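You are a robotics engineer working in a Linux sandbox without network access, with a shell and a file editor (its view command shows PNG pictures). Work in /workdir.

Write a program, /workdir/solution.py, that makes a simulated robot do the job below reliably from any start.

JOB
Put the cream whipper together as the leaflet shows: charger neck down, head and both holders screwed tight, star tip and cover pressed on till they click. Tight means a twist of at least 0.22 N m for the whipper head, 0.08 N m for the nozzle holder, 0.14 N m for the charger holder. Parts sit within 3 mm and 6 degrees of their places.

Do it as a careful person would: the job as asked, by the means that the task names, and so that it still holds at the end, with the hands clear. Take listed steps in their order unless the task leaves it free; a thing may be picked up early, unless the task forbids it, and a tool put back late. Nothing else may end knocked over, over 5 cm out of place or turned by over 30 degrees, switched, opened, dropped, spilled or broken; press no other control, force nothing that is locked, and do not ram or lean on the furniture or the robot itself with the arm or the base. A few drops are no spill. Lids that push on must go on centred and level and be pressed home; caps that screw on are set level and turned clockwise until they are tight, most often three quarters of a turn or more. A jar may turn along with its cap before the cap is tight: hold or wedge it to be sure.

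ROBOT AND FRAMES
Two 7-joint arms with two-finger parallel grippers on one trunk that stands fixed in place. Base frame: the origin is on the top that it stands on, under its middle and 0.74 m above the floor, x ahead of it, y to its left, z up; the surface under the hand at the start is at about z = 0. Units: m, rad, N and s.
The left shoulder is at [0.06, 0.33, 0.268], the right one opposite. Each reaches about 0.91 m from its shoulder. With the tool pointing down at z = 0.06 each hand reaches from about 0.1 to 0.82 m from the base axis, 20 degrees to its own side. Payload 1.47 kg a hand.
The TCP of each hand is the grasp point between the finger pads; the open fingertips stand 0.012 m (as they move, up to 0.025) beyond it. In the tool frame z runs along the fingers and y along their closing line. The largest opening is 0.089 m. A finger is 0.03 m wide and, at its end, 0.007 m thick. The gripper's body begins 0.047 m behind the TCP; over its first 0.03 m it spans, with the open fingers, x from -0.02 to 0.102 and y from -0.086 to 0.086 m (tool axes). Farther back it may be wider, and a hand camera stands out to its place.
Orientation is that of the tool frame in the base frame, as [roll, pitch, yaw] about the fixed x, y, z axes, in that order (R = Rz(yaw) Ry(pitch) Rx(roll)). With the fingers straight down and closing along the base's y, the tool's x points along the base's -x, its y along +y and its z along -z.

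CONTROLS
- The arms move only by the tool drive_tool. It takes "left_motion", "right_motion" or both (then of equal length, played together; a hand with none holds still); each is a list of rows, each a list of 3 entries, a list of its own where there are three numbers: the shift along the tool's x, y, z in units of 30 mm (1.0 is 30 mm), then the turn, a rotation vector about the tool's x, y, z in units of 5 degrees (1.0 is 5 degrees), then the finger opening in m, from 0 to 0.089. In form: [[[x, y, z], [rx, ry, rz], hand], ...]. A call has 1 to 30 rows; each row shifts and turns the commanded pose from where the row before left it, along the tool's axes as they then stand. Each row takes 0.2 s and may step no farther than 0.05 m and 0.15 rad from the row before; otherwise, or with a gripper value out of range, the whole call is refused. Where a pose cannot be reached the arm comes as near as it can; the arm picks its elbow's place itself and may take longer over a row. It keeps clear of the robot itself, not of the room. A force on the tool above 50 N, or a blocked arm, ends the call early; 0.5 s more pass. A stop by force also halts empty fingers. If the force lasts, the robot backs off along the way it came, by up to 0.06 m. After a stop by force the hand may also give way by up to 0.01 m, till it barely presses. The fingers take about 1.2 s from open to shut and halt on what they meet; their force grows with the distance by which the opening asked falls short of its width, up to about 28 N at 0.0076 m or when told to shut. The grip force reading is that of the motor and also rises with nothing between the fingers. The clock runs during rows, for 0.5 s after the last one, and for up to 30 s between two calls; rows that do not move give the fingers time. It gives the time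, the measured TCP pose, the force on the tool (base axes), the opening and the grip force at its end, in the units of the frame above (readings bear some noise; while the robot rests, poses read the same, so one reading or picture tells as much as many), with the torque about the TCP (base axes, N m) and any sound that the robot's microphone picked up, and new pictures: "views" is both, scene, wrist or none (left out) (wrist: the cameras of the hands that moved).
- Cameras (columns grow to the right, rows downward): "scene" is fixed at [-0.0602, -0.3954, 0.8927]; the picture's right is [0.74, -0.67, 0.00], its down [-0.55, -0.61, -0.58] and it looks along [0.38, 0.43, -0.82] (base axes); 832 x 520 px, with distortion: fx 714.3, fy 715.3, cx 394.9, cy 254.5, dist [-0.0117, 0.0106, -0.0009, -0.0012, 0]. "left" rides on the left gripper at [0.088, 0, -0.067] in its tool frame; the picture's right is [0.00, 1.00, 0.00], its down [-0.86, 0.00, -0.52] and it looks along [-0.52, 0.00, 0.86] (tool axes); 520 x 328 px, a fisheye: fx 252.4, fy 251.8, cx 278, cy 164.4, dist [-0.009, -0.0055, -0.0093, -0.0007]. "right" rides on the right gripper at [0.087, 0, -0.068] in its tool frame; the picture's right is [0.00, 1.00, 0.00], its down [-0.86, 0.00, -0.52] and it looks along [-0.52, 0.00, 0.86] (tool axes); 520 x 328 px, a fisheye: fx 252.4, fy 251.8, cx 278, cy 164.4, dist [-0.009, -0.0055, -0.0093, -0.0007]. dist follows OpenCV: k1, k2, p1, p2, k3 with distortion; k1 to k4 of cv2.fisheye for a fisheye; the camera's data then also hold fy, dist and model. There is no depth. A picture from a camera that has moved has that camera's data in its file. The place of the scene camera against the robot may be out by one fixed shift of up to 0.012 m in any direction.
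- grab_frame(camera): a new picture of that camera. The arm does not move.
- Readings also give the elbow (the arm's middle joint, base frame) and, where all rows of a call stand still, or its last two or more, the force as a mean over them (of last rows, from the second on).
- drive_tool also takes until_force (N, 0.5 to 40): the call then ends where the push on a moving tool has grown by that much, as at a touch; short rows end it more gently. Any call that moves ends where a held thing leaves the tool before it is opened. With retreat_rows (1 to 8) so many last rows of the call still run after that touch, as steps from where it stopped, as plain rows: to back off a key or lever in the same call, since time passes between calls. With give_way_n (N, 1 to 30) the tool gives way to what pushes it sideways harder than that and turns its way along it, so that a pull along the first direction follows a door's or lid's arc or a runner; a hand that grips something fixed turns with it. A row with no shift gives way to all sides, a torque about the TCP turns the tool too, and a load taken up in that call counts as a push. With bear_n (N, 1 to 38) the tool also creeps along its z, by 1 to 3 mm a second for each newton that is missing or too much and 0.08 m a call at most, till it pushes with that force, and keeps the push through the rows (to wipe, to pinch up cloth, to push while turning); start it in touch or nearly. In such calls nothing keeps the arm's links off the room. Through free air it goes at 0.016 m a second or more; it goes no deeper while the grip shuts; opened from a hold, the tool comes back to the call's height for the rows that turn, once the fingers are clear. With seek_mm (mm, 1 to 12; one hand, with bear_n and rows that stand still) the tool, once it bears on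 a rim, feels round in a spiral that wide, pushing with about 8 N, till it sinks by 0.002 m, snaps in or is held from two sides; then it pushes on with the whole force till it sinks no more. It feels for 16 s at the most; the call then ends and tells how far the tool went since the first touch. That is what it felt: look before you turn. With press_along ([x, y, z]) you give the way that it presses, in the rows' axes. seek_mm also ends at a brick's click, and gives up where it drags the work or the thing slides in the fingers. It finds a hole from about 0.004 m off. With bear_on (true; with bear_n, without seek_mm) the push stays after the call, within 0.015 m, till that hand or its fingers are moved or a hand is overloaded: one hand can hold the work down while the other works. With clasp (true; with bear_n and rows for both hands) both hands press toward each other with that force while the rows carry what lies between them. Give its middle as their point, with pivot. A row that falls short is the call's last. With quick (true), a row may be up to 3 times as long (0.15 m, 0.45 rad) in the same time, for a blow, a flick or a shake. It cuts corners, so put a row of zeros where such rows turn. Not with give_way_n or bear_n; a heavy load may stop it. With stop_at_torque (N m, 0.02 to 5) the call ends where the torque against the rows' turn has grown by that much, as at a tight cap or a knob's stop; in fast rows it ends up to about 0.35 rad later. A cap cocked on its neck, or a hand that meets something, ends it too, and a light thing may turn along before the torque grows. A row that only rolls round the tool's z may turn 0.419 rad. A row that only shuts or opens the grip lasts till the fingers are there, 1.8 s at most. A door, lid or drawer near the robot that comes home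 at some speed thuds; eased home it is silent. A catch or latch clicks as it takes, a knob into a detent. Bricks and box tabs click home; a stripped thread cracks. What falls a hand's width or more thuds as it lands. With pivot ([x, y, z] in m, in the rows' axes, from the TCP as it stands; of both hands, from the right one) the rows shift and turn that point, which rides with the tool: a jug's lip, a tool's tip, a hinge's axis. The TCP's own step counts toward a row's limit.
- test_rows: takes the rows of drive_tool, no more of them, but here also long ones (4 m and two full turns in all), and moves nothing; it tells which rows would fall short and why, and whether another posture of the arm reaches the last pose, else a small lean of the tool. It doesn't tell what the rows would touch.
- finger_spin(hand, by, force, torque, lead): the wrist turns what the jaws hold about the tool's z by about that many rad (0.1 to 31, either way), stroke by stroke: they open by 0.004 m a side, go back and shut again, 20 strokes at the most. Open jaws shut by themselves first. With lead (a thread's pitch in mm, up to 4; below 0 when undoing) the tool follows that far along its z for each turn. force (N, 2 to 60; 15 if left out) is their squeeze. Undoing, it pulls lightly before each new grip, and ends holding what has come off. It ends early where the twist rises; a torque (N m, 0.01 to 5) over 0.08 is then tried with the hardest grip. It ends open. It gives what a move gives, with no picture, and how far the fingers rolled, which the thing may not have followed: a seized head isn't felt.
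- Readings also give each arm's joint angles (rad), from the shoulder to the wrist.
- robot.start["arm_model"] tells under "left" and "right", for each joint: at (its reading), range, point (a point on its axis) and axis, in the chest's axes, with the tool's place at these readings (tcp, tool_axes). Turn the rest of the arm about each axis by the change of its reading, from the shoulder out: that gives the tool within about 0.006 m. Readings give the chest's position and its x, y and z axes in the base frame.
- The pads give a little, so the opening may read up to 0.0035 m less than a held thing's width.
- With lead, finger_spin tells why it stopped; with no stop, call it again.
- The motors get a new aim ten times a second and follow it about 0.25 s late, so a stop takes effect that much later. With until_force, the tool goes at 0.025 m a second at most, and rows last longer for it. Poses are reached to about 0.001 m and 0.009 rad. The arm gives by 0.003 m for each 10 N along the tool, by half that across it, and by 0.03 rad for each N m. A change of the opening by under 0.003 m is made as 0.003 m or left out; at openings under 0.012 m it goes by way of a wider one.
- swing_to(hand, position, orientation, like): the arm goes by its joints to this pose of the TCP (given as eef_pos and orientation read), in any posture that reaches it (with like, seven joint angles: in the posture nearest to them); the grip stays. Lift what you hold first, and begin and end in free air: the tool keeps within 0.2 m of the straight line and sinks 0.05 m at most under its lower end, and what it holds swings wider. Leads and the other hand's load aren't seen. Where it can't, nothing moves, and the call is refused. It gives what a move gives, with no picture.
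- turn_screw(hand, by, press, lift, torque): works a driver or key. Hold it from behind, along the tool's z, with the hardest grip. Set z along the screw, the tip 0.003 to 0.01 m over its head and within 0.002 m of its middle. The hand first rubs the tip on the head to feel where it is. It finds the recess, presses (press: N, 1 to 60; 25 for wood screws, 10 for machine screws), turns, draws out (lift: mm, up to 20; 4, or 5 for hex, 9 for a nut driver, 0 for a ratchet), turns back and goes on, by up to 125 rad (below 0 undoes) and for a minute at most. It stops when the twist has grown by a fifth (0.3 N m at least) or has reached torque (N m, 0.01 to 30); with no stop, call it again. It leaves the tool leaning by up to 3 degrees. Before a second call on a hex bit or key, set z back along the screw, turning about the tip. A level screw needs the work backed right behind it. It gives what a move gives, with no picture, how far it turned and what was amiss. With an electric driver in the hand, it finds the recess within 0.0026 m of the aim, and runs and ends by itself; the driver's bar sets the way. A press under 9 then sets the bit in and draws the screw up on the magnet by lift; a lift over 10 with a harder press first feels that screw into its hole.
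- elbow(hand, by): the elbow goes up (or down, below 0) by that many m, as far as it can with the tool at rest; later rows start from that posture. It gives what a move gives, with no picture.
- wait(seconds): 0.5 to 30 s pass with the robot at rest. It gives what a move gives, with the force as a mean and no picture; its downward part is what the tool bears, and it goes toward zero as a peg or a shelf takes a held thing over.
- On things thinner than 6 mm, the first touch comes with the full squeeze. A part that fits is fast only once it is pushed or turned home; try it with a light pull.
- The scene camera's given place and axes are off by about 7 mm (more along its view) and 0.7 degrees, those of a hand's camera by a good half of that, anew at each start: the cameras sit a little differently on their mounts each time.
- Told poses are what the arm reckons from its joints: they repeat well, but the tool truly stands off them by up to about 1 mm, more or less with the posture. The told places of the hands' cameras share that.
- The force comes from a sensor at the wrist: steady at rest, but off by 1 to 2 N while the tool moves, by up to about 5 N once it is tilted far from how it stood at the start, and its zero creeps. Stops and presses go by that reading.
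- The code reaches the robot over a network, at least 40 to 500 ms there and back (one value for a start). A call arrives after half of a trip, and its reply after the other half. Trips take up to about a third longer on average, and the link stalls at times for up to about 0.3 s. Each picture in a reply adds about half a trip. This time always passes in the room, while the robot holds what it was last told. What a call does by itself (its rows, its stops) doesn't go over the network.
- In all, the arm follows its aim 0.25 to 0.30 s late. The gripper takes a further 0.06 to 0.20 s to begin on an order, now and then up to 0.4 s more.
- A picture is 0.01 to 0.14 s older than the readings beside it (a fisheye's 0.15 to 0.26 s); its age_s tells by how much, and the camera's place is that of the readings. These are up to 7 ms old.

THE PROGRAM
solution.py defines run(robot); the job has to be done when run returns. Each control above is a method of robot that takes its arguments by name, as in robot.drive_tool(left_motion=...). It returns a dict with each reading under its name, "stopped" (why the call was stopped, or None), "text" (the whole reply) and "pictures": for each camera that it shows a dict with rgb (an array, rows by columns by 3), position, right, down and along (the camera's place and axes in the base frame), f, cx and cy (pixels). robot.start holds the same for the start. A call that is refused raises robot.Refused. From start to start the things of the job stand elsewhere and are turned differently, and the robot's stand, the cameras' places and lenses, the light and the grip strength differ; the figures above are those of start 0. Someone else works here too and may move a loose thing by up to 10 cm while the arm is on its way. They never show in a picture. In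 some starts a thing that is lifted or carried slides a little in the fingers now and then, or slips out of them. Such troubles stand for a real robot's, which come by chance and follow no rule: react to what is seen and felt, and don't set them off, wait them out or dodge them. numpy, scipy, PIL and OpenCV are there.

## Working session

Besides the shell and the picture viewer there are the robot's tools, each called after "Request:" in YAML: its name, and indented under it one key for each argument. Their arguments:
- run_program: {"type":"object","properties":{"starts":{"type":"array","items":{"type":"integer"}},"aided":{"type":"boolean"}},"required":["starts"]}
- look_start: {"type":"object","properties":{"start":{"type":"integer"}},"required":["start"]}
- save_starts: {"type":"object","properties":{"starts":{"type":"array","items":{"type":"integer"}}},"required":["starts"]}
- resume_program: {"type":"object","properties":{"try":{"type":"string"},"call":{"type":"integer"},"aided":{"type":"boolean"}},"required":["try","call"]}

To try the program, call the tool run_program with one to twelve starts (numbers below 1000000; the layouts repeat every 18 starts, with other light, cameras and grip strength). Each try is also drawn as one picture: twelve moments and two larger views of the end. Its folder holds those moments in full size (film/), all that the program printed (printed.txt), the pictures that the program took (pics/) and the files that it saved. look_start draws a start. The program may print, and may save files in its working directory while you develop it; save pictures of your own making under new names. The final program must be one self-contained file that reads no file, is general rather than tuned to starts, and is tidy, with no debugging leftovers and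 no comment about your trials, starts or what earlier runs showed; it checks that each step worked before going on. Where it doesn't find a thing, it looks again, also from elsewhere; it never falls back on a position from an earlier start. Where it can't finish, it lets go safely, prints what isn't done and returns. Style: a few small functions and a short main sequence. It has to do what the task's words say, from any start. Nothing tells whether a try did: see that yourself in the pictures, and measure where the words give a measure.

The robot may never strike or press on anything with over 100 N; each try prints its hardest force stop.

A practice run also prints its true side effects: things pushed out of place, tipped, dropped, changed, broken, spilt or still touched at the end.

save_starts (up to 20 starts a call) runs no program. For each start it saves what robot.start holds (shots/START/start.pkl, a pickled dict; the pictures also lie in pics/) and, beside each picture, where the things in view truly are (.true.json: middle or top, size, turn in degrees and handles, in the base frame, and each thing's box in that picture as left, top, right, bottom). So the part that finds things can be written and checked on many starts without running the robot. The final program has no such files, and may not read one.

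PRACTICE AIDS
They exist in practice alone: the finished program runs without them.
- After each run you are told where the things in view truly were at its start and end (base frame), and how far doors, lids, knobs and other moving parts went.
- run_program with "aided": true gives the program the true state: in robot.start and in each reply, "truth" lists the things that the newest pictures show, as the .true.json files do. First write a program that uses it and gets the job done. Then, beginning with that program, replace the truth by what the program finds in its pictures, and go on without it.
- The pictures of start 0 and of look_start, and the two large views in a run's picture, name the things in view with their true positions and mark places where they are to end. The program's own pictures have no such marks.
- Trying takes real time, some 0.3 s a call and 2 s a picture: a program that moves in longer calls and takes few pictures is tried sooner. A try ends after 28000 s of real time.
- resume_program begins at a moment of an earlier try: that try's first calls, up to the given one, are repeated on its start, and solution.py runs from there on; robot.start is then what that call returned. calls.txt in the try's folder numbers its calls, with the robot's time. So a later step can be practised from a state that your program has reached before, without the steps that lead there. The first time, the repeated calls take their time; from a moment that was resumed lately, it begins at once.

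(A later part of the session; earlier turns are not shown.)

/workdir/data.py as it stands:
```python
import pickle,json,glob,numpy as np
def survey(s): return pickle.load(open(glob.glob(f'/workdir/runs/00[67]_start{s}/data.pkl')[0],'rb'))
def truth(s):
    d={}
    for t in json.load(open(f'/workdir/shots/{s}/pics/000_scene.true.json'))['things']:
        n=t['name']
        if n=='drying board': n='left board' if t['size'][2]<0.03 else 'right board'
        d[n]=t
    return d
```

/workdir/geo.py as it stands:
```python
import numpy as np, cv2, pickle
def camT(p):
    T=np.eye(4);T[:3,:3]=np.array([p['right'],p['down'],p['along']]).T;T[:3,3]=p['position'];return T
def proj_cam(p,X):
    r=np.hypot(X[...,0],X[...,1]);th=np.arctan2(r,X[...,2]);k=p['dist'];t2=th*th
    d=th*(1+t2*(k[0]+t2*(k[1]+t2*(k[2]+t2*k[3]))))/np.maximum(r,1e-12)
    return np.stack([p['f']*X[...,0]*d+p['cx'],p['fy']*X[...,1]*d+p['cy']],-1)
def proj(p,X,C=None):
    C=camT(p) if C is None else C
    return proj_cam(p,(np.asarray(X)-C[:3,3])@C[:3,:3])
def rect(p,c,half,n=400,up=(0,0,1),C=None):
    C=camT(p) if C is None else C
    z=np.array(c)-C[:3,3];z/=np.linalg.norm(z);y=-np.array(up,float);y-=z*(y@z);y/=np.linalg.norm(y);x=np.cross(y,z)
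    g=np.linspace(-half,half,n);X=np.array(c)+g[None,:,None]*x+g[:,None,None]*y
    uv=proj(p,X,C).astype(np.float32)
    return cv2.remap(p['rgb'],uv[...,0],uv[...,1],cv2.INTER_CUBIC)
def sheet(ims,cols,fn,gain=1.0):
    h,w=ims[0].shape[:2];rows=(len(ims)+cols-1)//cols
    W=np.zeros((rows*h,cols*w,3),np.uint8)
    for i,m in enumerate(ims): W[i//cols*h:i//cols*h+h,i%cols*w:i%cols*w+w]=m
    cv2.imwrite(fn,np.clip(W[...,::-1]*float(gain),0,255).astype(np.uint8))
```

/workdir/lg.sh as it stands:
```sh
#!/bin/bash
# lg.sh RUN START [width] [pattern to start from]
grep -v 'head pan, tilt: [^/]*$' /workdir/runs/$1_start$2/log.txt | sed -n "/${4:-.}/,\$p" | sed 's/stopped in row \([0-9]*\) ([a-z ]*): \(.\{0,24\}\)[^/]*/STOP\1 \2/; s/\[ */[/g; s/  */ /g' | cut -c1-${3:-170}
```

```bash
cd /workdir; ./lg.sh 045 1 200 | head -230
```

```text
=== head #261 t0 wall0
 note head 0.51 at[376.2 217.1 38.5] err[0.2 0.1 0.5] tilt0/0
 #270 review head cpu1
 plan head left lean0 z15 w57+16 cpu0
 #275 sight head 0.53 d[-0.1 0.2 0. ] err[0.1 0.3 0.5] tilt0/0
 #280 picked head o58.0
 #288 sight whipper 0.57 d[-0.7 -1.3 0. ] err[-0. -1.3 0. ] tilt0/0
 #288 line_up head 0.48 d[-0. 0.6 -0.6] err[0.6 0.7 0.8] tilt0/0 | whipper 0.62 d[0.3 0.3 0. ] err[0.2 -0.9 0. ] tilt0/0 rel[1.3 1.3 154.1] tilt0.5
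 #293 line_up head 0.47 d[-0.2 1.1 -0.2] err[0.2 0.6 0.8] tilt0/0 | whipper 0.62 d[0.1 -0.2 0. ] err[0.3 -1.1 0. ] tilt0/0 rel[-0.4 -0.8 139.1] tilt0.2
 #298 line_up head 0.48 d[-0.2 0.9 -0.1] err[0.5 0.7 0.2] tilt0/0 | whipper 0.62 d[0.1 0.2 0. ] err[0.4 -0.9 0. ] tilt0/0 rel[-0.2 0.2 138.5] tilt0.2
 #299 421s lower drive l {'until_force': 3} p[321.3 55.5 149.5] F[0.5 0.6 0.1] Mz-0.020 o58.0 g27 j7 1.82 STOP19 the force on the tool ch
 #299 lower True z112.8 F[0.5 0.6 0.1]
 #305 inspect head 0.54 d[0.2 0.9 0.5] err[-0.1 0.1 0.5] tilt1/0 | whipper 0.67 d[0.3 -0.7 0. ] err[-0.3 -0.6 0. ] tilt0/0 rel[-0.2 -0.2 112.8] tilt0.6
 #305 > screw_tight
 #315 sight whipper 0.41 d[0.7 0.8 0. ] err[0.3 0.2 0. ] tilt0/0
 #323 sight whipper 0.52 d[-1.1 -1.2 0. ] err[-0.8 -1. 0. ] tilt0/0
 #327 stroke False z152.9 o57.7 roll 2.51 Mz0.000
 #334 sight whipper 0.49 d[0. -0. 0.] err[-0.8 -1.1 0. ] tilt0/0
 #338 stroke False z150.9 o58.0 roll 2.52 Mz0.030
 #345 sight whipper 0.52 d[-0.1 0. 0. ] err[-0.9 -1.1 0. ] tilt0/0
 #350 stroke False z149.6 o57.7 roll 2.60 Mz0.050
 #357 sight whipper 0.43 d[0.2 -0.4 0. ] err[0.3 -1.5 0. ] tilt0/0
 #366 stroke True z148.1 o58.0 roll 2.39 Mz0.510
 #389 inspect head 0.48 d[-0.1 0.3 -0.2] err[0.9 0.8 1.2] tilt0/0 | whipper 0.67 d[0.3 1.2 0. ] err[0.6 0.8 0. ] tilt0/0 rel[-0. 0.1 107.4] tilt0.3
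=== piston #389 t605 wall1153
 note piston 0.62 at[233.8 -184.2 28.2] err[-1.2 -1.2 0.2] tilt1/0
 #404 review piston cpu0
 plan piston left lean0 z26 w10+16 cpu1
 #413 sight piston 0.47 d[1.5 1.4 0. ] err[0.3 0.2 0.2] tilt1/0
 #418 picked piston o9.9
 #427 sight whipper 0.38 d[-0. -0.1 0. ] err[0.5 0.7 0. ] tilt0/0
 #427 line_up piston 0.43 d[-1.9 -0.3 1.3] err[-1.4 -1.8 1.6] tilt2/2 | whipper 0.52 d[-0.6 -1. 0. ] err[-0.1 -0.3 0. ] tilt0/0 rel[-18.9 1.4 185.6] tilt2.4
 #432 line_up piston 0.35 d[-2.3 -0.8 -1.2] err[-0.5 -2.2 -9.6] tilt5/4 | whipper 0.52 d[0.2 0. 0. ] err[0.1 -0.3 0. ] tilt0/0 rel[-17.3 1.9 158.5] tilt5.2
 #437 line_up piston 0.23 d[-1.8 0.1 0.7] err[0.6 -0.4 -14. ] tilt3/1 | whipper 0.53 d[-0.2 -0.1 0. ] err[-0. -0.3 0. ] tilt0/0 rel[-17.2 -1.2 165. ] tilt2.9
 #437 TROUBLE the piston is not made out over the whipper <run>fit_part>put_on>line_up>
Trouble with the piston: the piston is not made out over the whipper.
 #437 > take_stock
 note bottle 0.54 at[314.9 45.4 82.8] err[-0.8 -0.9 0.5] tilt0/0
 note star tip 0.55 at[401.4 -76.7 16.7] err[-1.6 -2.7 -0.3] tilt102/99
 #455 review bottle cpu9
 #467 sight whipper 0.47 d[0.7 1.4 0. ] err[-0.1 0.6 0. ] tilt0/0
 #467 line_up piston 0.51 d[0.2 -0.4 -0.4] err[0.5 -0.8 1.6] tilt2/2 | whipper 0.51 d[0.2 -0.2 0. ] err[0.2 0.3 0. ] tilt0/0 rel[-19.3 1.7 195.6] tilt1.9
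 #472 line_up piston 0.38 d[0.3 0.9 -0.4] err[0.7 0.5 8.1] tilt2/2 | whipper 0.51 d[0. -0.1 0. ] err[0.2 0.3 0. ] tilt0/0 rel[-16.1 0. 176.1] tilt2.0
 #477 line_up piston 0.34 d[0.3 0.7 -0.3] err[0.2 0.6 8.4] tilt1/4 | whipper 0.52 d[-0. 0.2 -0. ] err[0.1 0.5 0. ] tilt0/0 rel[-17.8 0.5 169.4] tilt1.3
 #478 739s lower drive l {'until_force': 3} p[336.2 45.6 191.8] F[-0.9 1.8 0.1] Mz-0.010 o9.9 g28 j7 -2.39 STOP16 the force on the tool ch
 #479 740s lower drive l {'until_force': 3} p[336.2 45.7 191.8] F[-0.9 1.8 0.2] Mz-0.010 o9.9 g28 j7 -2.39 STOP3 the force on the tool ch
 #480 742s lower drive l {'until_force': 3} p[336.2 45.8 191.8] F[-1. 1.5 0.2] Mz-0.020 o9.9 g28 j7 -2.39 STOP3 the force on the tool ch
 #480 lower False z148.5 F[-1. 1.5 0.2]
 #485 sight whipper 0.47 d[0.5 0.3 -0. ] err[-0.4 0.8 0. ] tilt0/0
 #485 line_up piston 0.40 d[0.3 0.3 -0.3] err[0.2 0.6 7.7] tilt1/3 | whipper 0.54 d[0.2 -0.5 0. ] err[-0.2 0.3 0. ] tilt0/0 rel[-17.9 -0. 174.7] tilt0.6
 #490 line_up piston 0.36 d[0.2 -0.3 -0.3] err[0.4 -0.9 8.3] tilt0/4 | whipper 0.53 d[0.1 -0.1 0. ] err[-0.2 0.2 0. ] tilt0/0 rel[-18.4 0.5 169.3] tilt0.3
 #495 line_up piston 0.34 d[0.3 0.8 -0.3] err[0.5 0.3 8. ] tilt2/4 | whipper 0.53 d[-0.2 0.2 0. ] err[-0.3 0.4 0. ] tilt0/0 rel[-16.8 -0.5 169. ] tilt2.0
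 #500 line_up piston 0.37 d[1. -0.9 0.5] err[0.7 -1.4 8.9] tilt2/5 | whipper 0.55 d[0.2 0. 0. ] err[-0.2 0.4 0. ] tilt0/0 rel[-19.5 0.2 170.9] tilt2.4
 #505 line_up piston 0.37 d[1. -0.8 0.5] err[0.7 -1.5 8.7] tilt2/6 | whipper 0.54 d[-0.1 -0. 0. ] err[-0.3 0.4 0. ] tilt0/0 rel[-17.3 1. 169.7] tilt1.8
 #510 line_up piston 0.33 d[-0.1 -0.6 0.1] err[0.1 -2.2 1.3] tilt1/6 | whipper 0.54 d[0. -0. 0.] err[-0.3 0.4 0. ] tilt0/0 rel[-18.1 0.2 161.3] tilt0.7
 #511 TROUBLE the piston cannot be lined up <run>fit_part>put_on>line_up>
Trouble with the piston: the piston cannot be lined up.
 #511 > take_stock
 note bottle 0.54 at[315.2 45.6 82.7] err[-1.3 -0.9 0.5] tilt0/0
 note star tip 0.56 at[401.6 -76.9 16.6] err[-1.4 -2.9 -0.4] tilt101/99
 #528 review bottle cpu9
 #528 > put_down
 #532 809s put_down drive l {'until_force': 3} p[236.1 421.5 52. ] F[-0.5 0.5 -0.2] Mz-0.010 o9.9 g28 j7 1.69 STOP14 the force on the tool ch
 note piston 0.58 at[230.8 421.6 18.9] err[-0.2 0.6 -0.1] tilt0/0
 #549 review piston cpu0
 plan piston left lean15 z22 w10+16 cpu7
 #554 sight piston 0.51 d[-1.2 -0.8 0. ] err[-1.4 -0.2 -0.1] tilt0/0
 #559 picked piston o9.9
 route1 right cpu1 n0 watch
 route1 right cpu0 n0 watch
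 route1 right cpu1 n0 watch
 #568 sight whipper 0.49 d[1. 1.3 0. ] err[-0.3 0.4 0. ] tilt0/0
 #568 line_up piston 0.52 d[1.1 1.1 0.4] err[-0.5 -1. 1.5] tilt2/0 | whipper 0.55 d[-0.4 -0.4 0. ] err[-0.7 0. 0. ] tilt0/0 rel[-18.4 0.5 186.5] tilt1.6
 #573 line_up piston 0.51 d[-0.6 -0.2 -0.3] err[-0.4 -0.9 1.3] tilt1/1 | whipper 0.54 d[0. 0. 0.] err[-0.6 0. 0. ] tilt0/0 rel[-18.7 1.3 169.3] tilt0.7
 #578 line_up piston 0.49 d[0.4 0.6 -0.1] err[0.8 -0.3 1.2] tilt1/1 | whipper 0.54 d[-0. 0.1 0. ] err[-0.7 0.1 0. ] tilt0/0 rel[-18.4 -1.4 169.2] tilt0.9
 #583 line_up piston 0.46 d[-1. -0.4 -0.4] err[0.7 -0.6 1.2] tilt3/0 | whipper 0.54 d[-0. -0.2 0. ] err[-0.7 -0.1 0. ] tilt0/0 rel[-17.5 1. 169.2] tilt2.6
 #588 line_up piston 0.54 d[-0.8 -0.2 0. ] err[-0.4 -0.6 2.2] tilt0/2 | whipper 0.54 d[-0.1 0.1 0. ] err[-0.9 0.1 0. ] tilt0/0 rel[-17.2 0.9 170.2] tilt0.4
 #593 line_up piston 0.48 d[-0.9 -0.1 0.1] err[-0.1 -0.7 2.1] tilt0/3 | whipper 0.53 d[0.1 0.1 0. ] err[-0.8 0.1 0. ] tilt0/0 rel[-17.5 -0.5 169.1] tilt0.3
 #594 892s lower drive l {'until_force': 3} p[336.4 41.8 188. ] F[-1.1 0.1 0.7] Mz-0.040 o9.9 g28 j7 0.26 STOP20 the force on the tool ch
 #595 893s lower drive l {'until_force': 3} p[336.5 41.7 188. ] F[-1.4 0.5 0.9] Mz-0.040 o9.9 g28 j7 0.26 STOP3 the force on the tool ch
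 #596 894s lower drive l {'until_force': 3} p[336.5 41.6 188. ] F[-1.4 0.5 0.4] Mz-0.050 o9.9 g28 j7 0.26 STOP3 the force on the tool ch
 #596 lower True z143.6 F[-1.4 0.5 0.4]
 #602 inspect piston 0.44 d[-0.8 -0.4 -1.6] err[-0.8 -0.1 -0.5] tilt1/0 | whipper 0.54 d[0.1 -0.1 0. ] err[-0.7 0. 0. ] tilt0/0 rel[-18.1 -0.2 139.5] tilt0.6
 #602 > press_home
=== nozzle holder #602 t898 wall1694
 note nozzle holder 0.50 at[469.9 -110.5 21.3] err[-2.1 -0.5 1.3] tilt88/89
 #615 review nozzle holder cpu0
 plan nozzle holder right lean75 z15 w22+16 cpu0
 #620 sight nozzle holder 0.42 d[-0.7 -0.8 0. ] err[-2.8 -1.2 1.3] tilt88/89
 #625 picked nozzle holder o22.9
 #636 sight whipper 0.38 d[0.2 -0. 0. ] err[-0.5 0. 0. ] tilt0/0
 #636 line_up nozzle holder 0.46 d[0.8 0.4 -0.3] err[1.3 -1.1 0.6] tilt1/1 | whipper 0.50 d[0.5 0.3 0. ] err[0.1 0.3 0. ] tilt0/0 rel[-15.7 0.3 199.6] tilt0.7
 #641 line_up nozzle holder 0.51 d[-0.4 1.7 0.2] err[0.3 0.3 1.5] tilt0/1 | whipper 0.52 d[0.2 -0.1 -0. ] err[0.2 0.2 0. ] tilt0/0 rel[-16.6 0.4 185.5] tilt0.4
 #646 line_up nozzle holder 0.42 d[0.6 0.6 -0.6] err[1.4 -1.2 1. ] tilt1/0 | whipper 0.52 d[0. 0.2 0. ] err[0.2 0.3 0. ] tilt0/0 rel[-19. 0.1 184. ] tilt0.8
 #651 line_up nozzle holder 0.44 d[0.6 0.6 -0.6] err[0.4 -1. 1. ] tilt0/1 | whipper 0.52 d[-0. -0.1 0. ] err[0.2 0.3 0. ] tilt0/0 rel[-17.6 -0.1 185. ] tilt0.1
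 #652 959s lower drive r {'until_force': 3} p[352. 33.3 184.4] F[-2.1 -0.9 -0.4] Mz-0.130 o22.9 g28 j7 0.68 STOP16 the force on the tool ch
 #653 960s lower drive r {'until_force': 3} p[352.3 33.3 183. ] F[-1.5 -0.5 0. ] Mz-0.180 o22.9 g28 j7 0.68 STOP3 the force on the tool ch
 #653 lower True z161.0 F[-1.5 -0.5 0. ]
 #659 inspect nozzle holder 0.42 d[0.5 0.8 0.1] err[0.7 -0.1 0.3] tilt2/0 | whipper 0.54 d[-1.2 1.1 0. ] err[0. 0.4 0. ] tilt0/0 rel[-18.8 -0.3 160.3] tilt2.1
 #659 > screw_tight
 #670 sight whipper 0.51 d[0.5 0.7 0. ] err[0.5 1.1 0. ] tilt0/0
 #678 sight whipper 0.45 d[-2.2 -1. 0. ] err[-1.7 0. 0. ] tilt0/0
 #682 stroke False z201.0 o22.9 roll 2.52 Mz0.020
 #689 sight whipper 0.43 d[0.5 -0.4 -0. ] err[-1.1 -0.4 0. ] tilt0/0
 #693 stroke False z200.0 o22.9 roll 2.52 Mz0.000
 #700 sight whipper 0.44 d[0.3 -0.1 0. ] err[-0.9 -0.5 0. ] tilt0/0
 #704 stroke False z198.7 o22.9 roll 2.52 Mz0.020
 #711 sight whipper 0.44 d[-0.1 0.7 0. ] err[-1. 0.2 0. ] tilt0/0
 #718 stroke True z196.5 o22.9 roll 0.97 Mz0.140
 #740 inspect nozzle holder 0.47 d[0. -0. -0.1] err[0.3 0.5 0.7] tilt1/0 | whipper 0.58 d[0.7 0.8 0. ] err[-0.3 1. 0. ] tilt0/0 rel[-18.4 0.2 154.7] tilt1.2
=== charger #740 t1131 wall2433
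 note charger 0.54 at[232.2 -276.8 33. ] err[-1.8 0.2 0. ] tilt0/0
 #755 review charger cpu0
 plan charger left lean0 z41 w18+16 cpu0
 #764 sight charger 0.66 d[1.9 0.3 0. ] err[0.1 0.5 0. ] tilt0/0
 #769 picked charger o17.9
 route1 right cpu2 n0 watch
 #780 sight whipper 0.35 d[0.3 -1.4 0. ] err[0. -0.4 0. ] tilt0/0
 #780 line_up charger 0.65 d[-1.1 -0.6 -2.5] err[-0. -0.8 0.4] tilt1/1 | whipper 0.50 d[-0.7 -0.1 0. ] err[-0.7 -0.6 0. ] tilt0/0 rel[14.2 0.2 187. ] tilt1.0
 #785 line_up charger 0.58 d[-1.1 -0.4 -2.1] err[-0.7 -0.6 0.8] tilt0/0 | whipper 0.50 d[-0.1 -0.1 0. ] err[-0.8 -0.7 0. ] tilt0/0 rel[14.1 -0.7 171.4] tilt0.5
 #790 line_up charger 0.58 d[-1.3 -0.3 -2.2] err[-0.2 -0.3 0.6] tilt0/1 | whipper 0.50 d[0. 0.1 0. ] err[-0.8 -0.6 0. ] tilt0/0 rel[14.1 -0.2 171.2] tilt0.1
 #791 1209s lower drive l {'until_force': 3} p[308.7 63.2 206.3] F[-1.1 0.6 0.2] Mz-0.020 o17.9 g28 j7 0.24 STOP23 the force on the tool ch
 #791 lower True z140.6 F[-1.1 0.6 0.2]
 #797 inspect charger 0.62 d[-1. -0.1 1.1] err[-1.2 -1.4 0.3] tilt2/0 | whipper 0.50 d[0. -0. 0.] err[-0.8 -0.6 0. ] tilt0/0 rel[13.8 0.6 139.9] tilt1.7
 #797 > press_home
=== charger holder #797 t1214 wall2537
 note charger holder 0.85 at[298.8 -210.5 25.5] err[-1.2 -0.5 1.5] tilt89/90
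 #812 review charger holder cpu0
 plan charger holder left lean75 z51 w30+16 cpu0
 #820 sight charger holder 0.65 d[1.5 0.6 0. ] err[0.3 0.1 1.5] tilt89/90
 #825 picked charger holder o29.9
 #836 sight whipper 0.48 d[-0.8 0.4 0. ] err[-1.6 -0.2 0. ] tilt0/0
 #836 line_up charger holder 0.65 d[0.2 -0.1 0.5] err[1.1 -0.8 0.8] tilt3/1 | whipper 0.50 d[0.2 -0.1 0. ] err[-1.4 -0.4 0. ] tilt0/0 rel[15.5 3.4 227.9] tilt3.4
 #841 line_up charger holder 0.61 d[0.6 0.2 0. ] err[0.2 -0.4 0.8] tilt3/4 | whipper 0.49 d[0.5 0.1 0. ] err[-0.9 -0.3 0. ] tilt0/0 rel[14. -0.3 211.8] tilt3.0
 #846 line_up charger holder 0.64 d[0.8 0.1 0.3] err[0.8 -0.4 0.6] tilt1/3 | whipper 0.48 d[0.2 -0. 0. ] err[-0.7 -0.3 0. ] tilt0/0 rel[13.9 -0.3 211.6] tilt1.0
 #847 1290s lower drive l {'until_force': 3} p[326.1 67. 221.8] F[-0.4 -0.3 1.8] Mz-0.040 o29.9 g28 j7 0.54 STOP26 the force on the tool ch
 #848 1291s lower drive l {'until_force': 3} p[326.1 67. 221.8] F[-0.3 -0.4 1.9] Mz-0.070 o29.9 g27 j7 0.54 STOP3 the force on the tool ch
 #849 1292s lower drive l {'until_force': 3} p[326.1 66.9 221.8] F[-0.4 -0.1 1.8] Mz-0.010 o29.9 g28 j7 0.54 STOP3 the force on the tool ch
 #849 lower False z165.1 F[-0.4 -0.1 1.8]
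 #854 sight whipper 0.47 d[-0.9 -0. 0. ] err[-1.6 -0.3 0. ] tilt0/0
 #854 line_up charger holder 0.63 d[0.5 0.1 0.3] err[-0.1 -0.8 0.8] tilt1/3 | whipper 0.49 d[0.6 -0.2 0. ] err[-1.1 -0.5 0. ] tilt0/0 rel[15.9 0.1 216.8] tilt0.8
 #859 line_up charger holder 0.65 d[0.6 0.1 0.4] err[0.5 -0.9 1.3] tilt0/2 | whipper 0.48 d[0.1 0.2 0. ] err[-0.9 -0.3 0. ] tilt0/0 rel[14.4 -0.3 212.3] tilt0.5
 #860 1306s lower drive l {'until_force': 3} p[328.6 67.2 221.6] F[-0.2 -0.2 2. ] Mz-0.050 o29.9 g28 j7 0.53 STOP25 the force on the tool ch
 #861 1307s lower drive l {'until_force': 3} p[328.6 67.2 221.6] F[-0.3 -0.2 1.9] Mz-0.030 o29.9 g28 j7 0.53 STOP3 the force on the tool ch
 #862 1308s lower drive l {'until_force': 3} p[328.7 67.2 221.6] F[-0.3 0. 1.9] Mz-0.030 o29.9 g28 j7 0.53 STOP3 the force on the tool ch
 #862 lower False z165.6 F[-0.3 0. 1.9]
 #867 sight whipper 0.47 d[-0.7 -0.1 0. ] err[-1.6 -0.4 0. ] tilt0/0
 #867 line_up charger holder 0.64 d[0.4 0.1 0.1] err[0.3 -0.8 0.7] tilt0/2 | whipper 0.48 d[0.5 -0.2 0. ] err[-1.1 -0.6 0. ] tilt0/0 rel[13.8 -1.2 215.7] tilt0.4
 #872 line_up charger holder 0.64 d[0.7 0.1 0.4] err[-0. -0.4 1.1] tilt0/1 | whipper 0.49 d[0.3 0.3 -0. ] err[-0.9 -0.3 0. ] tilt0/0 rel[14.2 -0.6 212.1] tilt0.3
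 #873 1322s lower drive l {'until_force': 3} p[329.6 67.4 221.2] F[-0.1 0. 1.9] Mz-0.010 o29.9 g28 j7 0.53 STOP25 the force on the tool ch
 #874 1323s lower drive l {'until_force': 3} p[329.6 67.4 221.2] F[-0.2 -0.3 1.5] Mz-0.050 o29.9 g29 j7 0.53 STOP3 the force on the tool ch
 #875 1324s lower drive l {'until_force': 3} p[329.6 67.4 221.2] F[-0.3 -0.5 1.8] Mz-0.080 o29.9 g28 j7 0.53 STOP3 the force on the tool ch
 #875 lower False z164.8 F[-0.3 -0.5 1.8]
 #876 TROUBLE the charger holder does not go down into its place <run>fit_part>put_on>
Trouble with the charger holder: the charger holder does not go down into its place.
 #876 > take_stock
 note bottle 0.53 at[314.1 46.8 102.7] err[-1.6 -0.8 0.3] tilt0/0
 #895 review bottle cpu10
 #908 sight whipper 0.44 d[0.4 0.3 0. ] err[-1. -0.3 0. ] tilt0/0
 #908 line_up charger holder 0.62 d[-0.8 -0.3 0.5] err[1.6 -0.1 0.3] tilt3/2 | whipper 0.49 d[-0.4 -0.2 0. ] err[-1.3 -0.5 0. ] tilt0/0 rel[16.3 -0.8 226.3] tilt3.3
 #913 line_up charger holder 0.59 d[-0.6 -0.6 -0.1] err[0.4 -0.6 0.8] tilt3/4 | whipper 0.48 d[0.5 0. 0. ] err[-0.8 -0.4 0. ] tilt0/0 rel[12.3 -0.2 211.9] tilt3.1
 #918 line_up charger holder 0.64 d[1.3 0.8 -0.3] err[0.9 -0.7 0.3] tilt0/2 | whipper 0.47 d[0.3 0.1 0. ] err[-0.5 -0.3 0. ] tilt0/0 rel[14.3 -0.3 212.3] tilt0.2
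 #919 1401s lower drive l {'until_force': 3} p[325.8 60.7 220.8] F[-0.1 -0.7 2.5] Mz-0.100 o29.9 g27 j7 0.44 STOP25 the force on the tool ch
 #920 1402s lower drive l {'until_force': 3} p[325.8 60.7 220.8] F[-0.5 -0.8 2.4] Mz-0.120 o29.9 g28 j7 0.44 STOP3 the force on the tool ch
 #921 1404s lower drive l {'until_force': 3} p[325.8 60.7 220.8] F[-0.4 -0.4 2.3] Mz-0.080 o29.9 g28 j7 0.44 STOP3 the force on the tool ch
 #921 lower False z163.7 F[-0.4 -0.4 2.3]
 #926 sight whipper 0.44 d[-0. 0.3 0. ] err[-0.5 0. 0. ] tilt0/0
 #926 line_up charger holder 0.63 d[-0. 0.6 0.1] err[1.9 -0.8 -0.2] tilt3/2 | whipper 0.49 d[-0.7 -0.3 0. ] err[-1.3 -0.3 0. ] tilt0/0 rel[16. 0.8 216.8] tilt2.7
 #931 line_up charger holder 0.61 d[-0.7 -0.6 0.1] err[0.9 0.2 0.8] tilt3/4 | whipper 0.49 d[0.4 -0.1 0. ] err[-0.8 -0.4 0. ] tilt0/0 rel[14. 0.3 211.9] tilt2.8
 #936 line_up charger holder 0.63 d[-0.8 -0.2 0.2] err[1.5 -0.6 -0.1] tilt3/1 | whipper 0.48 d[-0.4 -0.1 0. ] err[-1.3 -0.5 0. ] tilt0/0 rel[15.2 -0.6 212. ] tilt3.0
 #941 line_up charger holder 0.61 d[0.3 -0.3 -0. ] err[0.1 -1. 0.9] tilt3/4 | whipper 0.47 d[0.6 0.1 0. ] err[-0.7 -0.4 0. ] tilt0/0 rel[13.2 1.5 212. ] tilt3.0
 #946 line_up charger holder 0.64 d[1.2 0.7 -0.2] err[0.8 -0.4 0.3] tilt1/2 | whipper 0.47 d[0.2 0.1 -0. ] err[-0.4 -0.3 0. ] tilt0/0 rel[14. -1.3 211.3] tilt0.6
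 #951 line_up charger holder 0.61 d[-1.1 -0.2 0.2] err[0.8 -0.2 0.1] tilt3/1 | whipper 0.48 d[-0.9 -0.1 0. ] err[-1.3 -0.4 0. ] tilt0/0 rel[16. -0.4 212.1] tilt3.1
 #952 TROUBLE the charger holder cannot be lined up <run>fit_part>put_on>line_up>
Trouble with the charger holder: the charger holder cannot be lined up.
 #952 > take_stock
 note bottle 0.53 at[314.2 46.7 102.9] err[-1.5 -0.9 0.4] tilt0/0
 #972 review bottle cpu9
 #972 > put_down
 #975 1473s put_down drive l {'until_force': 3} p[230.8 437.9 35.1] F[0.1 -0.1 0.3] Mz-0.020 o29.9 g28 j7 -2.46 STOP14 the force on the tool ch
 note charger holder 0.59 at[214.6 420. 16.3] err[0.6 0. 1.3] tilt90/90
 #993 review charger holder cpu0
 plan charger holder left lean75 z53 w30+16 cpu1
 #998 sight charger holder 0.68 d[-1. 0.2 0. ] err[-0.1 0.1 1.3] tilt90/90
 #1003 picked charger holder o29.9
 #1014 sight whipper 0.46 d[-0.2 0. -0. ] err[-1.5 -0.7 0. ] tilt0/0
 #1014 line_up charger holder 0.76 d[1.3 0.9 0.8] err[0. -0.4 1.5] tilt1/0 | whipper 0.52 d[1.6 0.4 0. ] err[0.1 -0.3 0. ] tilt0/0 rel[14.6 2.7 227.5] tilt1.4
 #1019 line_up charger holder 0.69 d[3.2 -0.6 -0.1] err[0.2 0.1 0.8] tilt1/1 | whipper 0.50 d[-0.2 -0.1 0. ] err[-0.1 -0.5 0. ] tilt0/0 rel[15.1 0.2 211.8] tilt1.0
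 #1024 line_up charger holder 0.71 d[1.3 0.9 0.7] err[0.7 0.1 0.5] tilt1/0 | whipper 0.52 d[0. 0.1 -0. ] err[-0.1 -0.4 0. ] tilt0/0 rel[13.7 -0.2 211.5] tilt0.6
 #1025 1547s lower drive l {'until_force': 3} p[327.4 71.9 212.8] F[-0.2 0. 1.8] Mz-0.010 o29.9 g28 j7 -2.58 STOP30 the force on the tool ch
 #1025 lower True z153.7 F[-0.2 0. 1.8]
 #1031 inspect charger holder 0.69 d[0.2 0.4 1.2] err[-0.7 -0.1 -3.3] tilt1/0 | whipper 0.54 d[-0.9 -0.5 0. ] err[-0.9 -0.8 0. ] tilt0/0 rel[14. -0.8 149.7] tilt1.0
 #1031 > screw_tight
 #1043 sight whipper 0.51 d[1.1 1.5 0. ] err[0.2 0.7 0. ] tilt0/0
 #1051 sight whipper 0.53 d[-1.9 -2. 0. ] err[-0.7 -1.4 0. ] tilt0/0
 #1055 stroke False z227.4 o29.9 roll 2.59 Mz0.030
 #1062 sight whipper 0.52 d[-0.4 0.2 0. ] err[-1.1 -1.2 0. ] tilt0/0
 #1066 stroke False z226.0 o30.4 roll 2.57 Mz0.010
 #1073 sight whipper 0.52 d[0.3 -0.1 0. ] err[-0.8 -1.3 0. ] tilt0/0
 #1077 stroke False z224.1 o30.4 roll 2.58 Mz0.020
 #1084 sight whipper 0.51 d[-0.2 0.1 0. ] err[-1. -1.2 0. ] tilt0/0
 #1100 stroke True z224.5 o29.9 roll 0.94 Mz0.300
 #1122 inspect charger holder 0.80 d[0. 0.1 0.1] err[0.1 0.8 0.7] tilt0/0 | whipper 0.54 d[0.8 1.3 0. ] err[-0.2 0.1 0. ] tilt0/0 rel[14.7 -0. 147.7] tilt0.3
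=== star tip #1122 t1732 wall3783
 note star tip 0.55 at[401.5 -75.2 18. ] err[-1.5 -1.2 1. ] tilt100/99
 #1137 review star tip cpu0
 plan star tip right lean90 z11 w19+16 cpu1
 #1142 sight star tip 0.59 d[-0. -0.5 0. ] err[-1.5 -1.7 1. ] tilt100/99
 #1147 picked star tip o18.7
 #1157 sight whipper 0.36 d[-1.1 -0. 0. ] err[-1.2 0.1 0. ] tilt0/0
 #1157 line_up star tip 0.42 d[-0.3 0. -0.7] err[0.6 -2.2 0.1] tilt1/0 | whipper 0.43 d[-0.2 -0.6 -0. ] err[-1.4 -0.5 0. ] tilt0/0 rel[-17.3 -0.5 213.1] tilt0.5
 #1162 line_up star tip 0.34 d[-0.3 -0.4 -0.7] err[-1. -1. 0.2] tilt3/1 | whipper 0.45 d[0.2 -0.2 0. ] err[-1.2 -0.6 0. ] tilt0/0 rel[-14.6 0.2 199.2] tilt3.1
 #1167 line_up star tip 0.32 d[-0. -0.5 -0.7] err[-0.4 -0.3 0.1] tilt1/2 | whipper 0.45 d[0. 0. 0.] err[-1.2 -0.6 0. ] tilt0/0 rel[-17.1 -0.3 199.1] tilt1.0
 #1168 1791s lower drive r {'until_force': 3} p[353.5 29.7 202.7] F[-2.5 -0.5 -1.2] Mz-0.220 o18.7 g29 j7 0.66 STOP8 the force on the tool ch
 #1168 lower True z190.2 F[-2.5 -0.5 -1.2]
 #1176 push<15 clicked False z200.7
 #1182 inspect star tip 0.49 d[1.1 -0.1 -0.9] err[-1.2 0.3 0.6] tilt1/1 | whipper 0.31 d[2.5 -0.9 0. ] err[-1.7 1.4 0. ] tilt0/0 rel[-19.1 1.5 188.6] tilt0.8
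 #1182 > press_home
 #1193 sight whipper 0.55 d[1.9 -0.7 -0. ] err[0.1 0.7 0. ] tilt0/0
 #1204 1832s push drive l p[338.2 40.2 244.3] F[-1.6 0.9 10.7] Mz-0.010 o0.0 g22 j7 -1.95 heard: snap
 #1205 push<37 clicked True z244.1
 #1218 inspect star tip 0.59 d[0. 0.1 -0.5] err[-0.2 0.9 -0.1] tilt2/1 | whipper 0.55 d[-0.6 -0.2 -0. ] err[-0.4 0.5 0. ] tilt0/0 rel[-18.2 -0.5 183.9] tilt2.0
=== cover #1218 t1849 wall4051
 note cover 0.63 at[459.6 -249.6 19.9] err[-2.4 -0.6 0.9] tilt90/90
 #1232 review cover cpu0
 plan cover right lean75 z19 w20+16 cpu0
 #1237 sight cover 0.57 d[0.1 0.3 0. ] err[-2.4 -0.3 0.9] tilt90/90
 #1242 picked cover o20.3
 #1251 sight whipper 0.55 d[1.1 -0.1 -0. ] err[0.6 0.4 0. ] tilt0/0
 #1251 line_up cover 0.53 d[0.3 0.3 0.2] err[1.7 -0.1 1.1] tilt1/1 | whipper 0.59 d[0.2 -0.4 0. ] err[0.8 -0.1 0. ] tilt0/0 rel[-15.3 -0.2 243.6] tilt1.4
```

```bash
cd /workdir/runs/045_start1; ls | grep -E "o0(42|43|46|47|8[3-7]|9[0-5])|o10[12]"; ls pics | wc -l; ls pics | head -5; cat /workdir/dev.py; cat /workdir/rec.py | head -40
```

```text
o0427_line_up_piston.jpg
o0427_sight_whipper.jpg
o0432_line_up_piston.jpg
o0437_line_up_piston.jpg
o0467_line_up_piston.jpg
o0467_sight_whipper.jpg
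o0472_line_up_piston.jpg
o0477_line_up_piston.jpg
o0836_line_up_charger_holder.jpg
o0836_sight_whipper.jpg
o0841_line_up_charger_holder.jpg
o0846_line_up_charger_holder.jpg
o0854_line_up_charger_holder.jpg
o0854_sight_whipper.jpg
o0859_line_up_charger_holder.jpg
o0867_line_up_charger_holder.jpg
o0867_sight_whipper.jpg
o0872_line_up_charger_holder.jpg
o0908_line_up_charger_holder.jpg
o0908_sight_whipper.jpg
o0913_line_up_charger_holder.jpg
o0918_line_up_charger_holder.jpg
o0926_line_up_charger_holder.jpg
o0926_sight_whipper.jpg
o0931_line_up_charger_holder.jpg
o0936_line_up_charger_holder.jpg
o0941_line_up_charger_holder.jpg
o0946_line_up_charger_holder.jpg
o0951_line_up_charger_holder.jpg
o1014_line_up_charger_holder.jpg
o1014_sight_whipper.jpg
o1019_line_up_charger_holder.jpg
o1024_line_up_charger_holder.jpg
398
1001_right.json
1001_right.png
1004_left.json
1004_left.png
1006_right.json
from whip import *
from data import *
import geo,time
np.set_printoptions(precision=2,suppress=True,linewidth=200)
def views_of(P,cams=None):
    cams=cams or {q['h']:Camera(q['pic'],q['T']) for q in P}
    return [View(q['pic'],cams[q['h']],gripper(round(1000*q['r'][q['h']+'_opening']) if 'r' in q else 89).at(q['T']),gripper(89).at(frame(-5*Z))) for q in P],cams
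def overlay(view,things,c=None,half=None,n=400,others=(),gamma=0.7):
    rgb=(255*(view.lens['rgb']/255.)**gamma).astype(np.uint8)
    if c is None: k=2;o=np.zeros(2);im=cv2.resize(rgb,None,fx=2,fy=2,interpolation=cv2.INTER_CUBIC);f=lambda p:(p+0.5)*2-0.5
    else:
        pc=view.pixel(np.array(c,float));k=n/2/(half*252/norm(view.eye-c))
        M=np.array([[k,0,n/2-k*pc[0]],[0,k,n/2-k*pc[1]]]);im=cv2.warpAffine(rgb,M,(n,n),flags=cv2.INTER_CUBIC);f=lambda p:p*k+M[:,2]
    for t in things:
        e=Edges(view,t,[o for o in (*things,*others) if o is not t],2)
        for p,m in zip(f(e.pixels),e.match()):
            cv2.circle(im,tuple(np.round(p*16).astype(int)),14,(0,255,0) if m>0.4 else (255,0,255),-1,cv2.LINE_AA,4)
    return im
def furniture_truth(s):
    t=truth(s);out=[]
    for th in(LEFT_BOARD,RIGHT_BOARD): out.append(th.at(frame(t[th.name]['centre'][:2]+[0],turn(Z*rad(t[th.name]['yaw']+90)))))
    l=t['leaflet'];out.append(LEAFLET.at(frame(l['centre'][:2]+[0],turn(Z*rad(l['yaw']+90)))@mm(-96.5)))
    return out
TN={'whipper bottle':BOTTLE,'grip sleeve':SLEEVE,'measuring tube':TUBE,'gasket':GASKET,'whipper head':HEAD,'valve piston':PISTON,'nozzle holder':NOZZLE_HOLDER,'cream charger':CHARGER,'charger holder':CHARGER_HOLDER,'star tip':TIP,'tip cover':COVER}
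# development wrapper: logs every call, keeps pictures, makes checkpoints
import pickle,sys,time,numpy as np
class Rec:
    def __init__(s,robot,n=0):
        s.r=robot;s.start=robot.start;s.Refused=robot.Refused;s.n=n;s.verbose=True;s.log=[]
    def __getattr__(s,name):
        f=getattr(s.r,name)
        def call(**k):
            s.n+=1
            try: r=f(**k)
            except s.Refused as e: print(f'  #{s.n} {name} REFUSED {e}');raise
            s.log.append((name,k,r))
            if name not in('swing_to','wait','grab_frame') or r.get('stopped'):
                h=k.get('hand') or ('left' if 'left_motion' in k else 'right')
                opt={a:(np.round(b,2).tolist() if np.ndim(b) else b) for a,b in k.items() if 'motion' not in a and a not in('hand','like','position','orientation')}
                known=('time','left_','right_','chest','joint','left joints allow','right joints allow')
                extra=' / '.join(l for l in r['text'].split('\n') if l.strip() and not l.startswith(known))
                if (extra and s.verbose is not None) or s.verbose: print(f"  #{s.n} {r['time']:.0f}s {name[:6]} {h[0]} {opt or ''} p{np.round(np.array(r[h+'_eef_pos'])*1e3,1)} F{np.round(r[h+'_ft_force'],1)} Mz{r[h+'_ft_torque'][2]:.3f} o{r[h+'_opening']*1e3:.1f} g{r[h+'_gripper_force']:.0f} j7 {r[h+'_joint angles'][6]:.2f} {extra[:400]}")
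            return r
        return call
def checkpoint(c,name,**more):
    rb=c.robot;c.robot=None;pickle.dump((c,rb.n,more),open(f'ck_{name}.pkl','wb'));c.robot=rb;print('CHECKPOINT',name,rb.n,flush=True)
def restore(robot,fn):
    c,n,more=pickle.load(open(fn,'rb'));c.robot=Rec(robot,n);return c,more
```

```bash
cd /workdir/runs/045_start1; python3 -c "
import cv2,numpy as np
a=[cv2.imread(f) for f in ['o0836_line_up_charger_holder.jpg','o0841_line_up_charger_holder.jpg','o0427_line_up_piston.jpg','o0432_line_up_piston.jpg','o0472_line_up_piston.jpg','o0583_line_up_piston.jpg']]
im=np.vstack([np.hstack(a[i:i+2]) for i in (0,2,4)]);print(im.shape);cv2.imwrite('/workdir/v/a.jpg',im)"; cat pics/1001_right.json | head -c 900
```

```text
(900, 1200, 3)
{"position": [0.1827, -0.044, 0.2866], "right": [-0.6247, 0.7808, 0.0044], "down": [0.3204, 0.2512, 0.9134], "along": [0.7122, 0.5721, -0.407], "f": 252.4, "cx": 278.0, "cy": 164.4, "fy": 251.8, "dist": [-0.009, -0.0055, -0.0093, -0.0007], "model": "fisheye", "age_s": 0.256}
```

View /workdir/v/a.jpg

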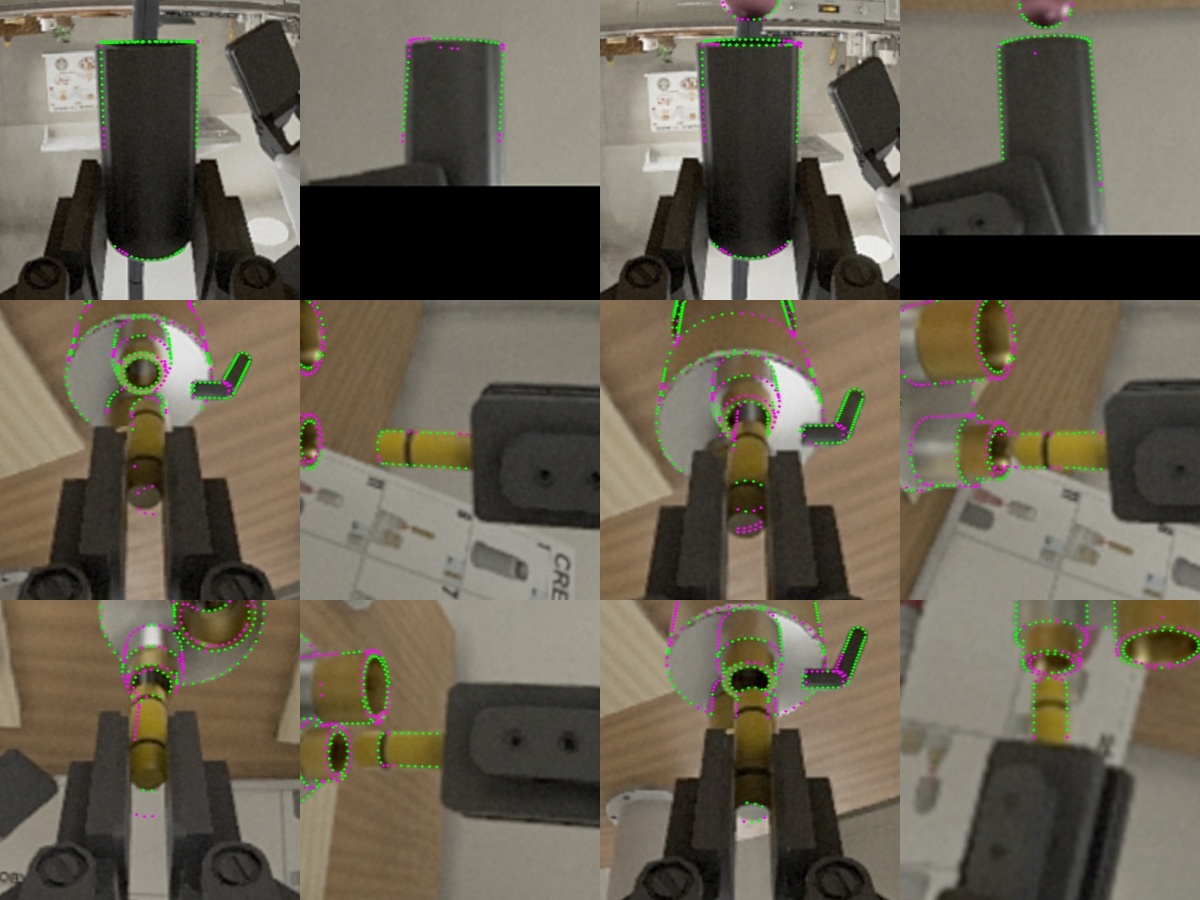

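```bash
cd /workdir; for s in 1 2 3; do ./lg.sh 039 $s 175 | grep -E "line_up|plan |lower [TF]|TROUBLE|===" | sed 's/ d\[[^]]*\]//g'; done; ./lg.sh 039 9 200 | tail -30
```

```text
=== sleeve #67 t116 wall199
 plan sleeve left lean0 z33 w7+16 cpu2
 #95 line_up sleeve 0.69 err[0.2 -0.3 0.4] tilt1/0 | bottle 0.57 err[0.4 -0.8 0. ] tilt0/0 rel[-0.3 0.6 138.9] tilt0.5
 #100 line_up sleeve 0.66 err[-0.1 -0.8 0.5] tilt0/0 | bottle 0.54 err[0.6 -0.9 0. ] tilt0/0 rel[0.4 0.1 125. ] tilt0.2
 #101 lower True z85.7 F[-0.4 0.2 -0.2]
=== measuring tube #107 t166 wall278
 plan measuring tube right lean0 z38 w29+16 cpu1
 #143 line_up measuring tube 0.54 err[-0.8 0. 0.8] tilt1/1 | whipper 0.64 err[-0.3 -0.8 0. ] tilt0/0 rel[0.8 -0.4 140.1] tilt1.0
 #148 line_up measuring tube 0.53 err[-0.8 -0. 0.5] tilt0/0 | whipper 0.61 err[-0.3 -0.8 0. ] tilt0/0 rel[-0.5 -0.1 124.8] tilt0.1
 #149 lower True z83.3 F[0.4 -0.2 0.5]
=== gasket #155 t234 wall369
 plan gasket none cpu0
 plan gasket left lean0 z-9 w43+16 cpu0
 plan gasket left lean30 z9 w7+16 cpu1
 #212 line_up gasket 0.68 err[0.2 -0.8 0.7] tilt2/2 | whipper 0.53 err[0.3 -1. 0. ] tilt0/0 rel[-4.1 1.1 156.2] tilt1.8
 #217 line_up gasket 0.66 err[0.2 -1. 0.5] tilt0/0 | whipper 0.55 err[0.4 -1. 0. ] tilt0/0 rel[-0.2 0. 139. ] tilt0.1
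 #218 lower True z131.2 F[-0.9 -0.1 1.9]
=== head #261 t371 wall554
=== sleeve #67 t112 wall192
 plan sleeve left lean0 z33 w7+16 cpu2
 #95 line_up sleeve 0.72 err[0.4 -1.2 0.4] tilt1/1 | bottle 0.65 err[-0.1 -0.7 0. ] tilt0/0 rel[0.3 0.3 138.9] tilt0.6
 #100 line_up sleeve 0.70 err[0.4 -0.5 0.8] tilt0/0 | bottle 0.58 err[-0.1 -0.7 0. ] tilt0/0 rel[0.5 -1.9 125.3] tilt0.1
 #105 line_up sleeve 0.69 err[0.5 -1.2 0.4] tilt0/0 | bottle 0.59 err[-0.2 -0.6 0. ] tilt0/0 rel[-0.2 0.4 124.9] tilt0.2
 #106 lower True z85.7 F[0.8 0.1 -0.2]
=== measuring tube #112 t172 wall284
 plan measuring tube right lean75 z54 w29+16 cpu3
 #151 line_up measuring tube 0.57 err[0.2 0.6 0.6] tilt0/1 | whipper 0.64 err[-0.5 -0. 0. ] tilt0/0 rel[-1.2 0.6 140.9] tilt0.2
 #156 line_up measuring tube 0.61 err[0. 0.5 0.7] tilt1/1 | whipper 0.59 err[-0.4 -0.1 0. ] tilt0/0 rel[-0.8 -0.5 125. ] tilt0.5
 #161 line_up measuring tube 0.62 err[0.3 -0.2 0.7] tilt0/0 | whipper 0.60 err[-0.4 -0.2 0. ] tilt0/0 rel[-0.3 0. 125. ] tilt0.2
 #162 lower True z83.2 F[-0.1 -1.8 -0.3]
=== gasket #168 t258 wall398
 plan gasket none cpu0
 plan gasket left lean0 z-9 w43+16 cpu0
 plan gasket none cpu0
 plan gasket left lean15 z-9 w43+16 cpu1
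 plan gasket none cpu0
 plan gasket left lean15 z-7 w43+16 cpu2
 plan gasket none cpu0
 plan gasket left lean30 z-9 w43+16 cpu0
 plan gasket none cpu0
 plan gasket left lean15 z-9 w43+16 cpu2
 plan gasket none cpu0
 plan gasket left lean15 z-9 w43+16 cpu1
 #370 TROUBLE the gasket cannot be taken the right way <run>fit_part>put_on>fetch>
 plan gasket none cpu0
 plan gasket left lean15 z-7 w43+16 cpu2
 plan gasket left lean30 z9 w7+16 cpu0
 #449 line_up gasket 0.67 err[0. -1.1 -0.3] tilt1/0 | whipper 0.58 err[-0.4 -0.3 0. ] tilt0/0 rel[-1.9 -1.8 155.2] tilt0.8
 #454 line_up gasket 0.68 err[-0.1 -0.7 0.5] tilt1/1 | whipper 0.55 err[-0.2 -0.3 0. ] tilt0/0 rel[0.4 -0.2 139. ] tilt0.6
 #455 lower True z131.0 F[0.2 0.4 1.6]
=== head #499 t753 wall975
=== sleeve #64 t110 wall191
 plan sleeve right lean0 z33 w7+16 cpu2
 #100 line_up sleeve 0.70 err[0.3 0.5 1.6] tilt0/0 | bottle 0.60 err[-0.8 -0.1 0. ] tilt0/0 rel[0.1 -0.5 140.1] tilt0.3
 #105 line_up sleeve 0.71 err[-0.4 -0.1 1.2] tilt0/1 | bottle 0.64 err[-0.6 -0.1 0. ] tilt0/0 rel[0.1 0.1 124.7] tilt0.3
 #106 lower True z85.5 F[-0.4 -0.1 -0.1]
=== measuring tube #112 t183 wall296
 plan measuring tube right lean75 z54 w29+16 cpu3
 #152 line_up measuring tube 0.61 err[1.3 -0. 0.8] tilt2/2 | whipper 0.56 err[0.4 -0.1 0. ] tilt0/0 rel[-1.1 0.1 139.1] tilt2.3
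 #157 line_up measuring tube 0.55 err[1. 0.2 0.4] tilt1/1 | whipper 0.58 err[0.4 -0.1 0. ] tilt0/0 rel[-0.6 0.4 124.7] tilt0.6
 #162 line_up measuring tube 0.57 err[0.1 -0.1 0. ] tilt0/1 | whipper 0.57 err[0.4 -0.1 0. ] tilt0/0 rel[-0.2 -0. 125.3] tilt0.1
 #163 lower True z83.6 F[-0.1 0.5 0.3]
=== gasket #169 t273 wall421
 plan gasket none cpu0
 plan gasket left lean0 z-9 w43+16 cpu0
 plan gasket left lean30 z9 w7+16 cpu0
 #230 line_up gasket 0.71 err[-0.2 -0.6 0.2] tilt3/4 | whipper 0.58 err[-0.2 -1.1 0. ] tilt0/0 rel[-1. -0.3 151.7] tilt3.3
 #235 line_up gasket 0.75 err[-0.1 -1. 0.3] tilt0/0 | whipper 0.57 err[0.1 -1.1 0. ] tilt0/0 rel[-1.2 0.2 138.8] tilt0.0
 #240 line_up gasket 0.75 err[0.4 -1.2 0.3] tilt0/0 | whipper 0.58 err[0.1 -1.2 0. ] tilt0/0 rel[0.2 0. 139.8] tilt0.0
 #241 lower True z129.7 F[-1. 0. -0.1]
=== head #285 t427 wall612
 #159 > take_stock
 note bottle 0.55 at[209.5 60.1 61. ] err[-0.5 2.1 2. ] tilt0/0
 #171 review bottle cpu0
 note sleeve 0.68 at[64.2 201.3 23.8] err[0.2 1.3 0.8] tilt0/0
 #183 review sleeve cpu0
 plan sleeve right lean30 z39 w7+16 cpu6
 #189 swing_to REFUSED it found no way there; nothing moved
 #189 TROUBLE the right arm refused: it found no way there; nothing moved <run>fit_part>put_on>fetch>pick>reach_for>go>swing>call>
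Trouble with the sleeve: the right arm refused: it found no way there; nothing moved.
 #189 > take_stock
 note bottle 0.56 at[209.4 60.1 60.8] err[-0.6 2.1 1.8] tilt0/0
 #201 review bottle cpu0
 note sleeve 0.66 at[64.1 201.4 23.9] err[0.1 1.4 0.9] tilt0/0
 #213 review sleeve cpu0
 plan sleeve right lean30 z41 w7+16 cpu7
 #219 swing_to REFUSED it found no way there; nothing moved
 #219 TROUBLE the right arm refused: it found no way there; nothing moved <run>fit_part>put_on>fetch>pick>reach_for>go>swing>call>
Trouble with the sleeve: the right arm refused: it found no way there; nothing moved.
 #219 > take_stock
 note bottle 0.56 at[209.5 59.9 60.9] err[-0.5 1.9 1.9] tilt0/0
 #231 review bottle cpu0
 note sleeve 0.65 at[64.2 201.2 24. ] err[0.2 1.2 1. ] tilt0/0
 #243 review sleeve cpu0
 plan sleeve right lean30 z41 w7+16 cpu7
 #249 swing_to REFUSED it found no way there; nothing moved
 #249 TROUBLE the right arm refused: it found no way there; nothing moved <run>fit_part>put_on>fetch>pick>reach_for>go>swing>call>
Trouble with the sleeve: the right arm refused: it found no way there; nothing moved.
 #249 TROUBLE the sleeve could not be fitted <run>fit_part>
Stopped, since the sleeve could not be fitted. Not fitted: sleeve, measuring tube, gasket, head, piston, nozzle holder, charger, charger holder, star tip, cover.
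END #251 t402 wall544 cpu91
```

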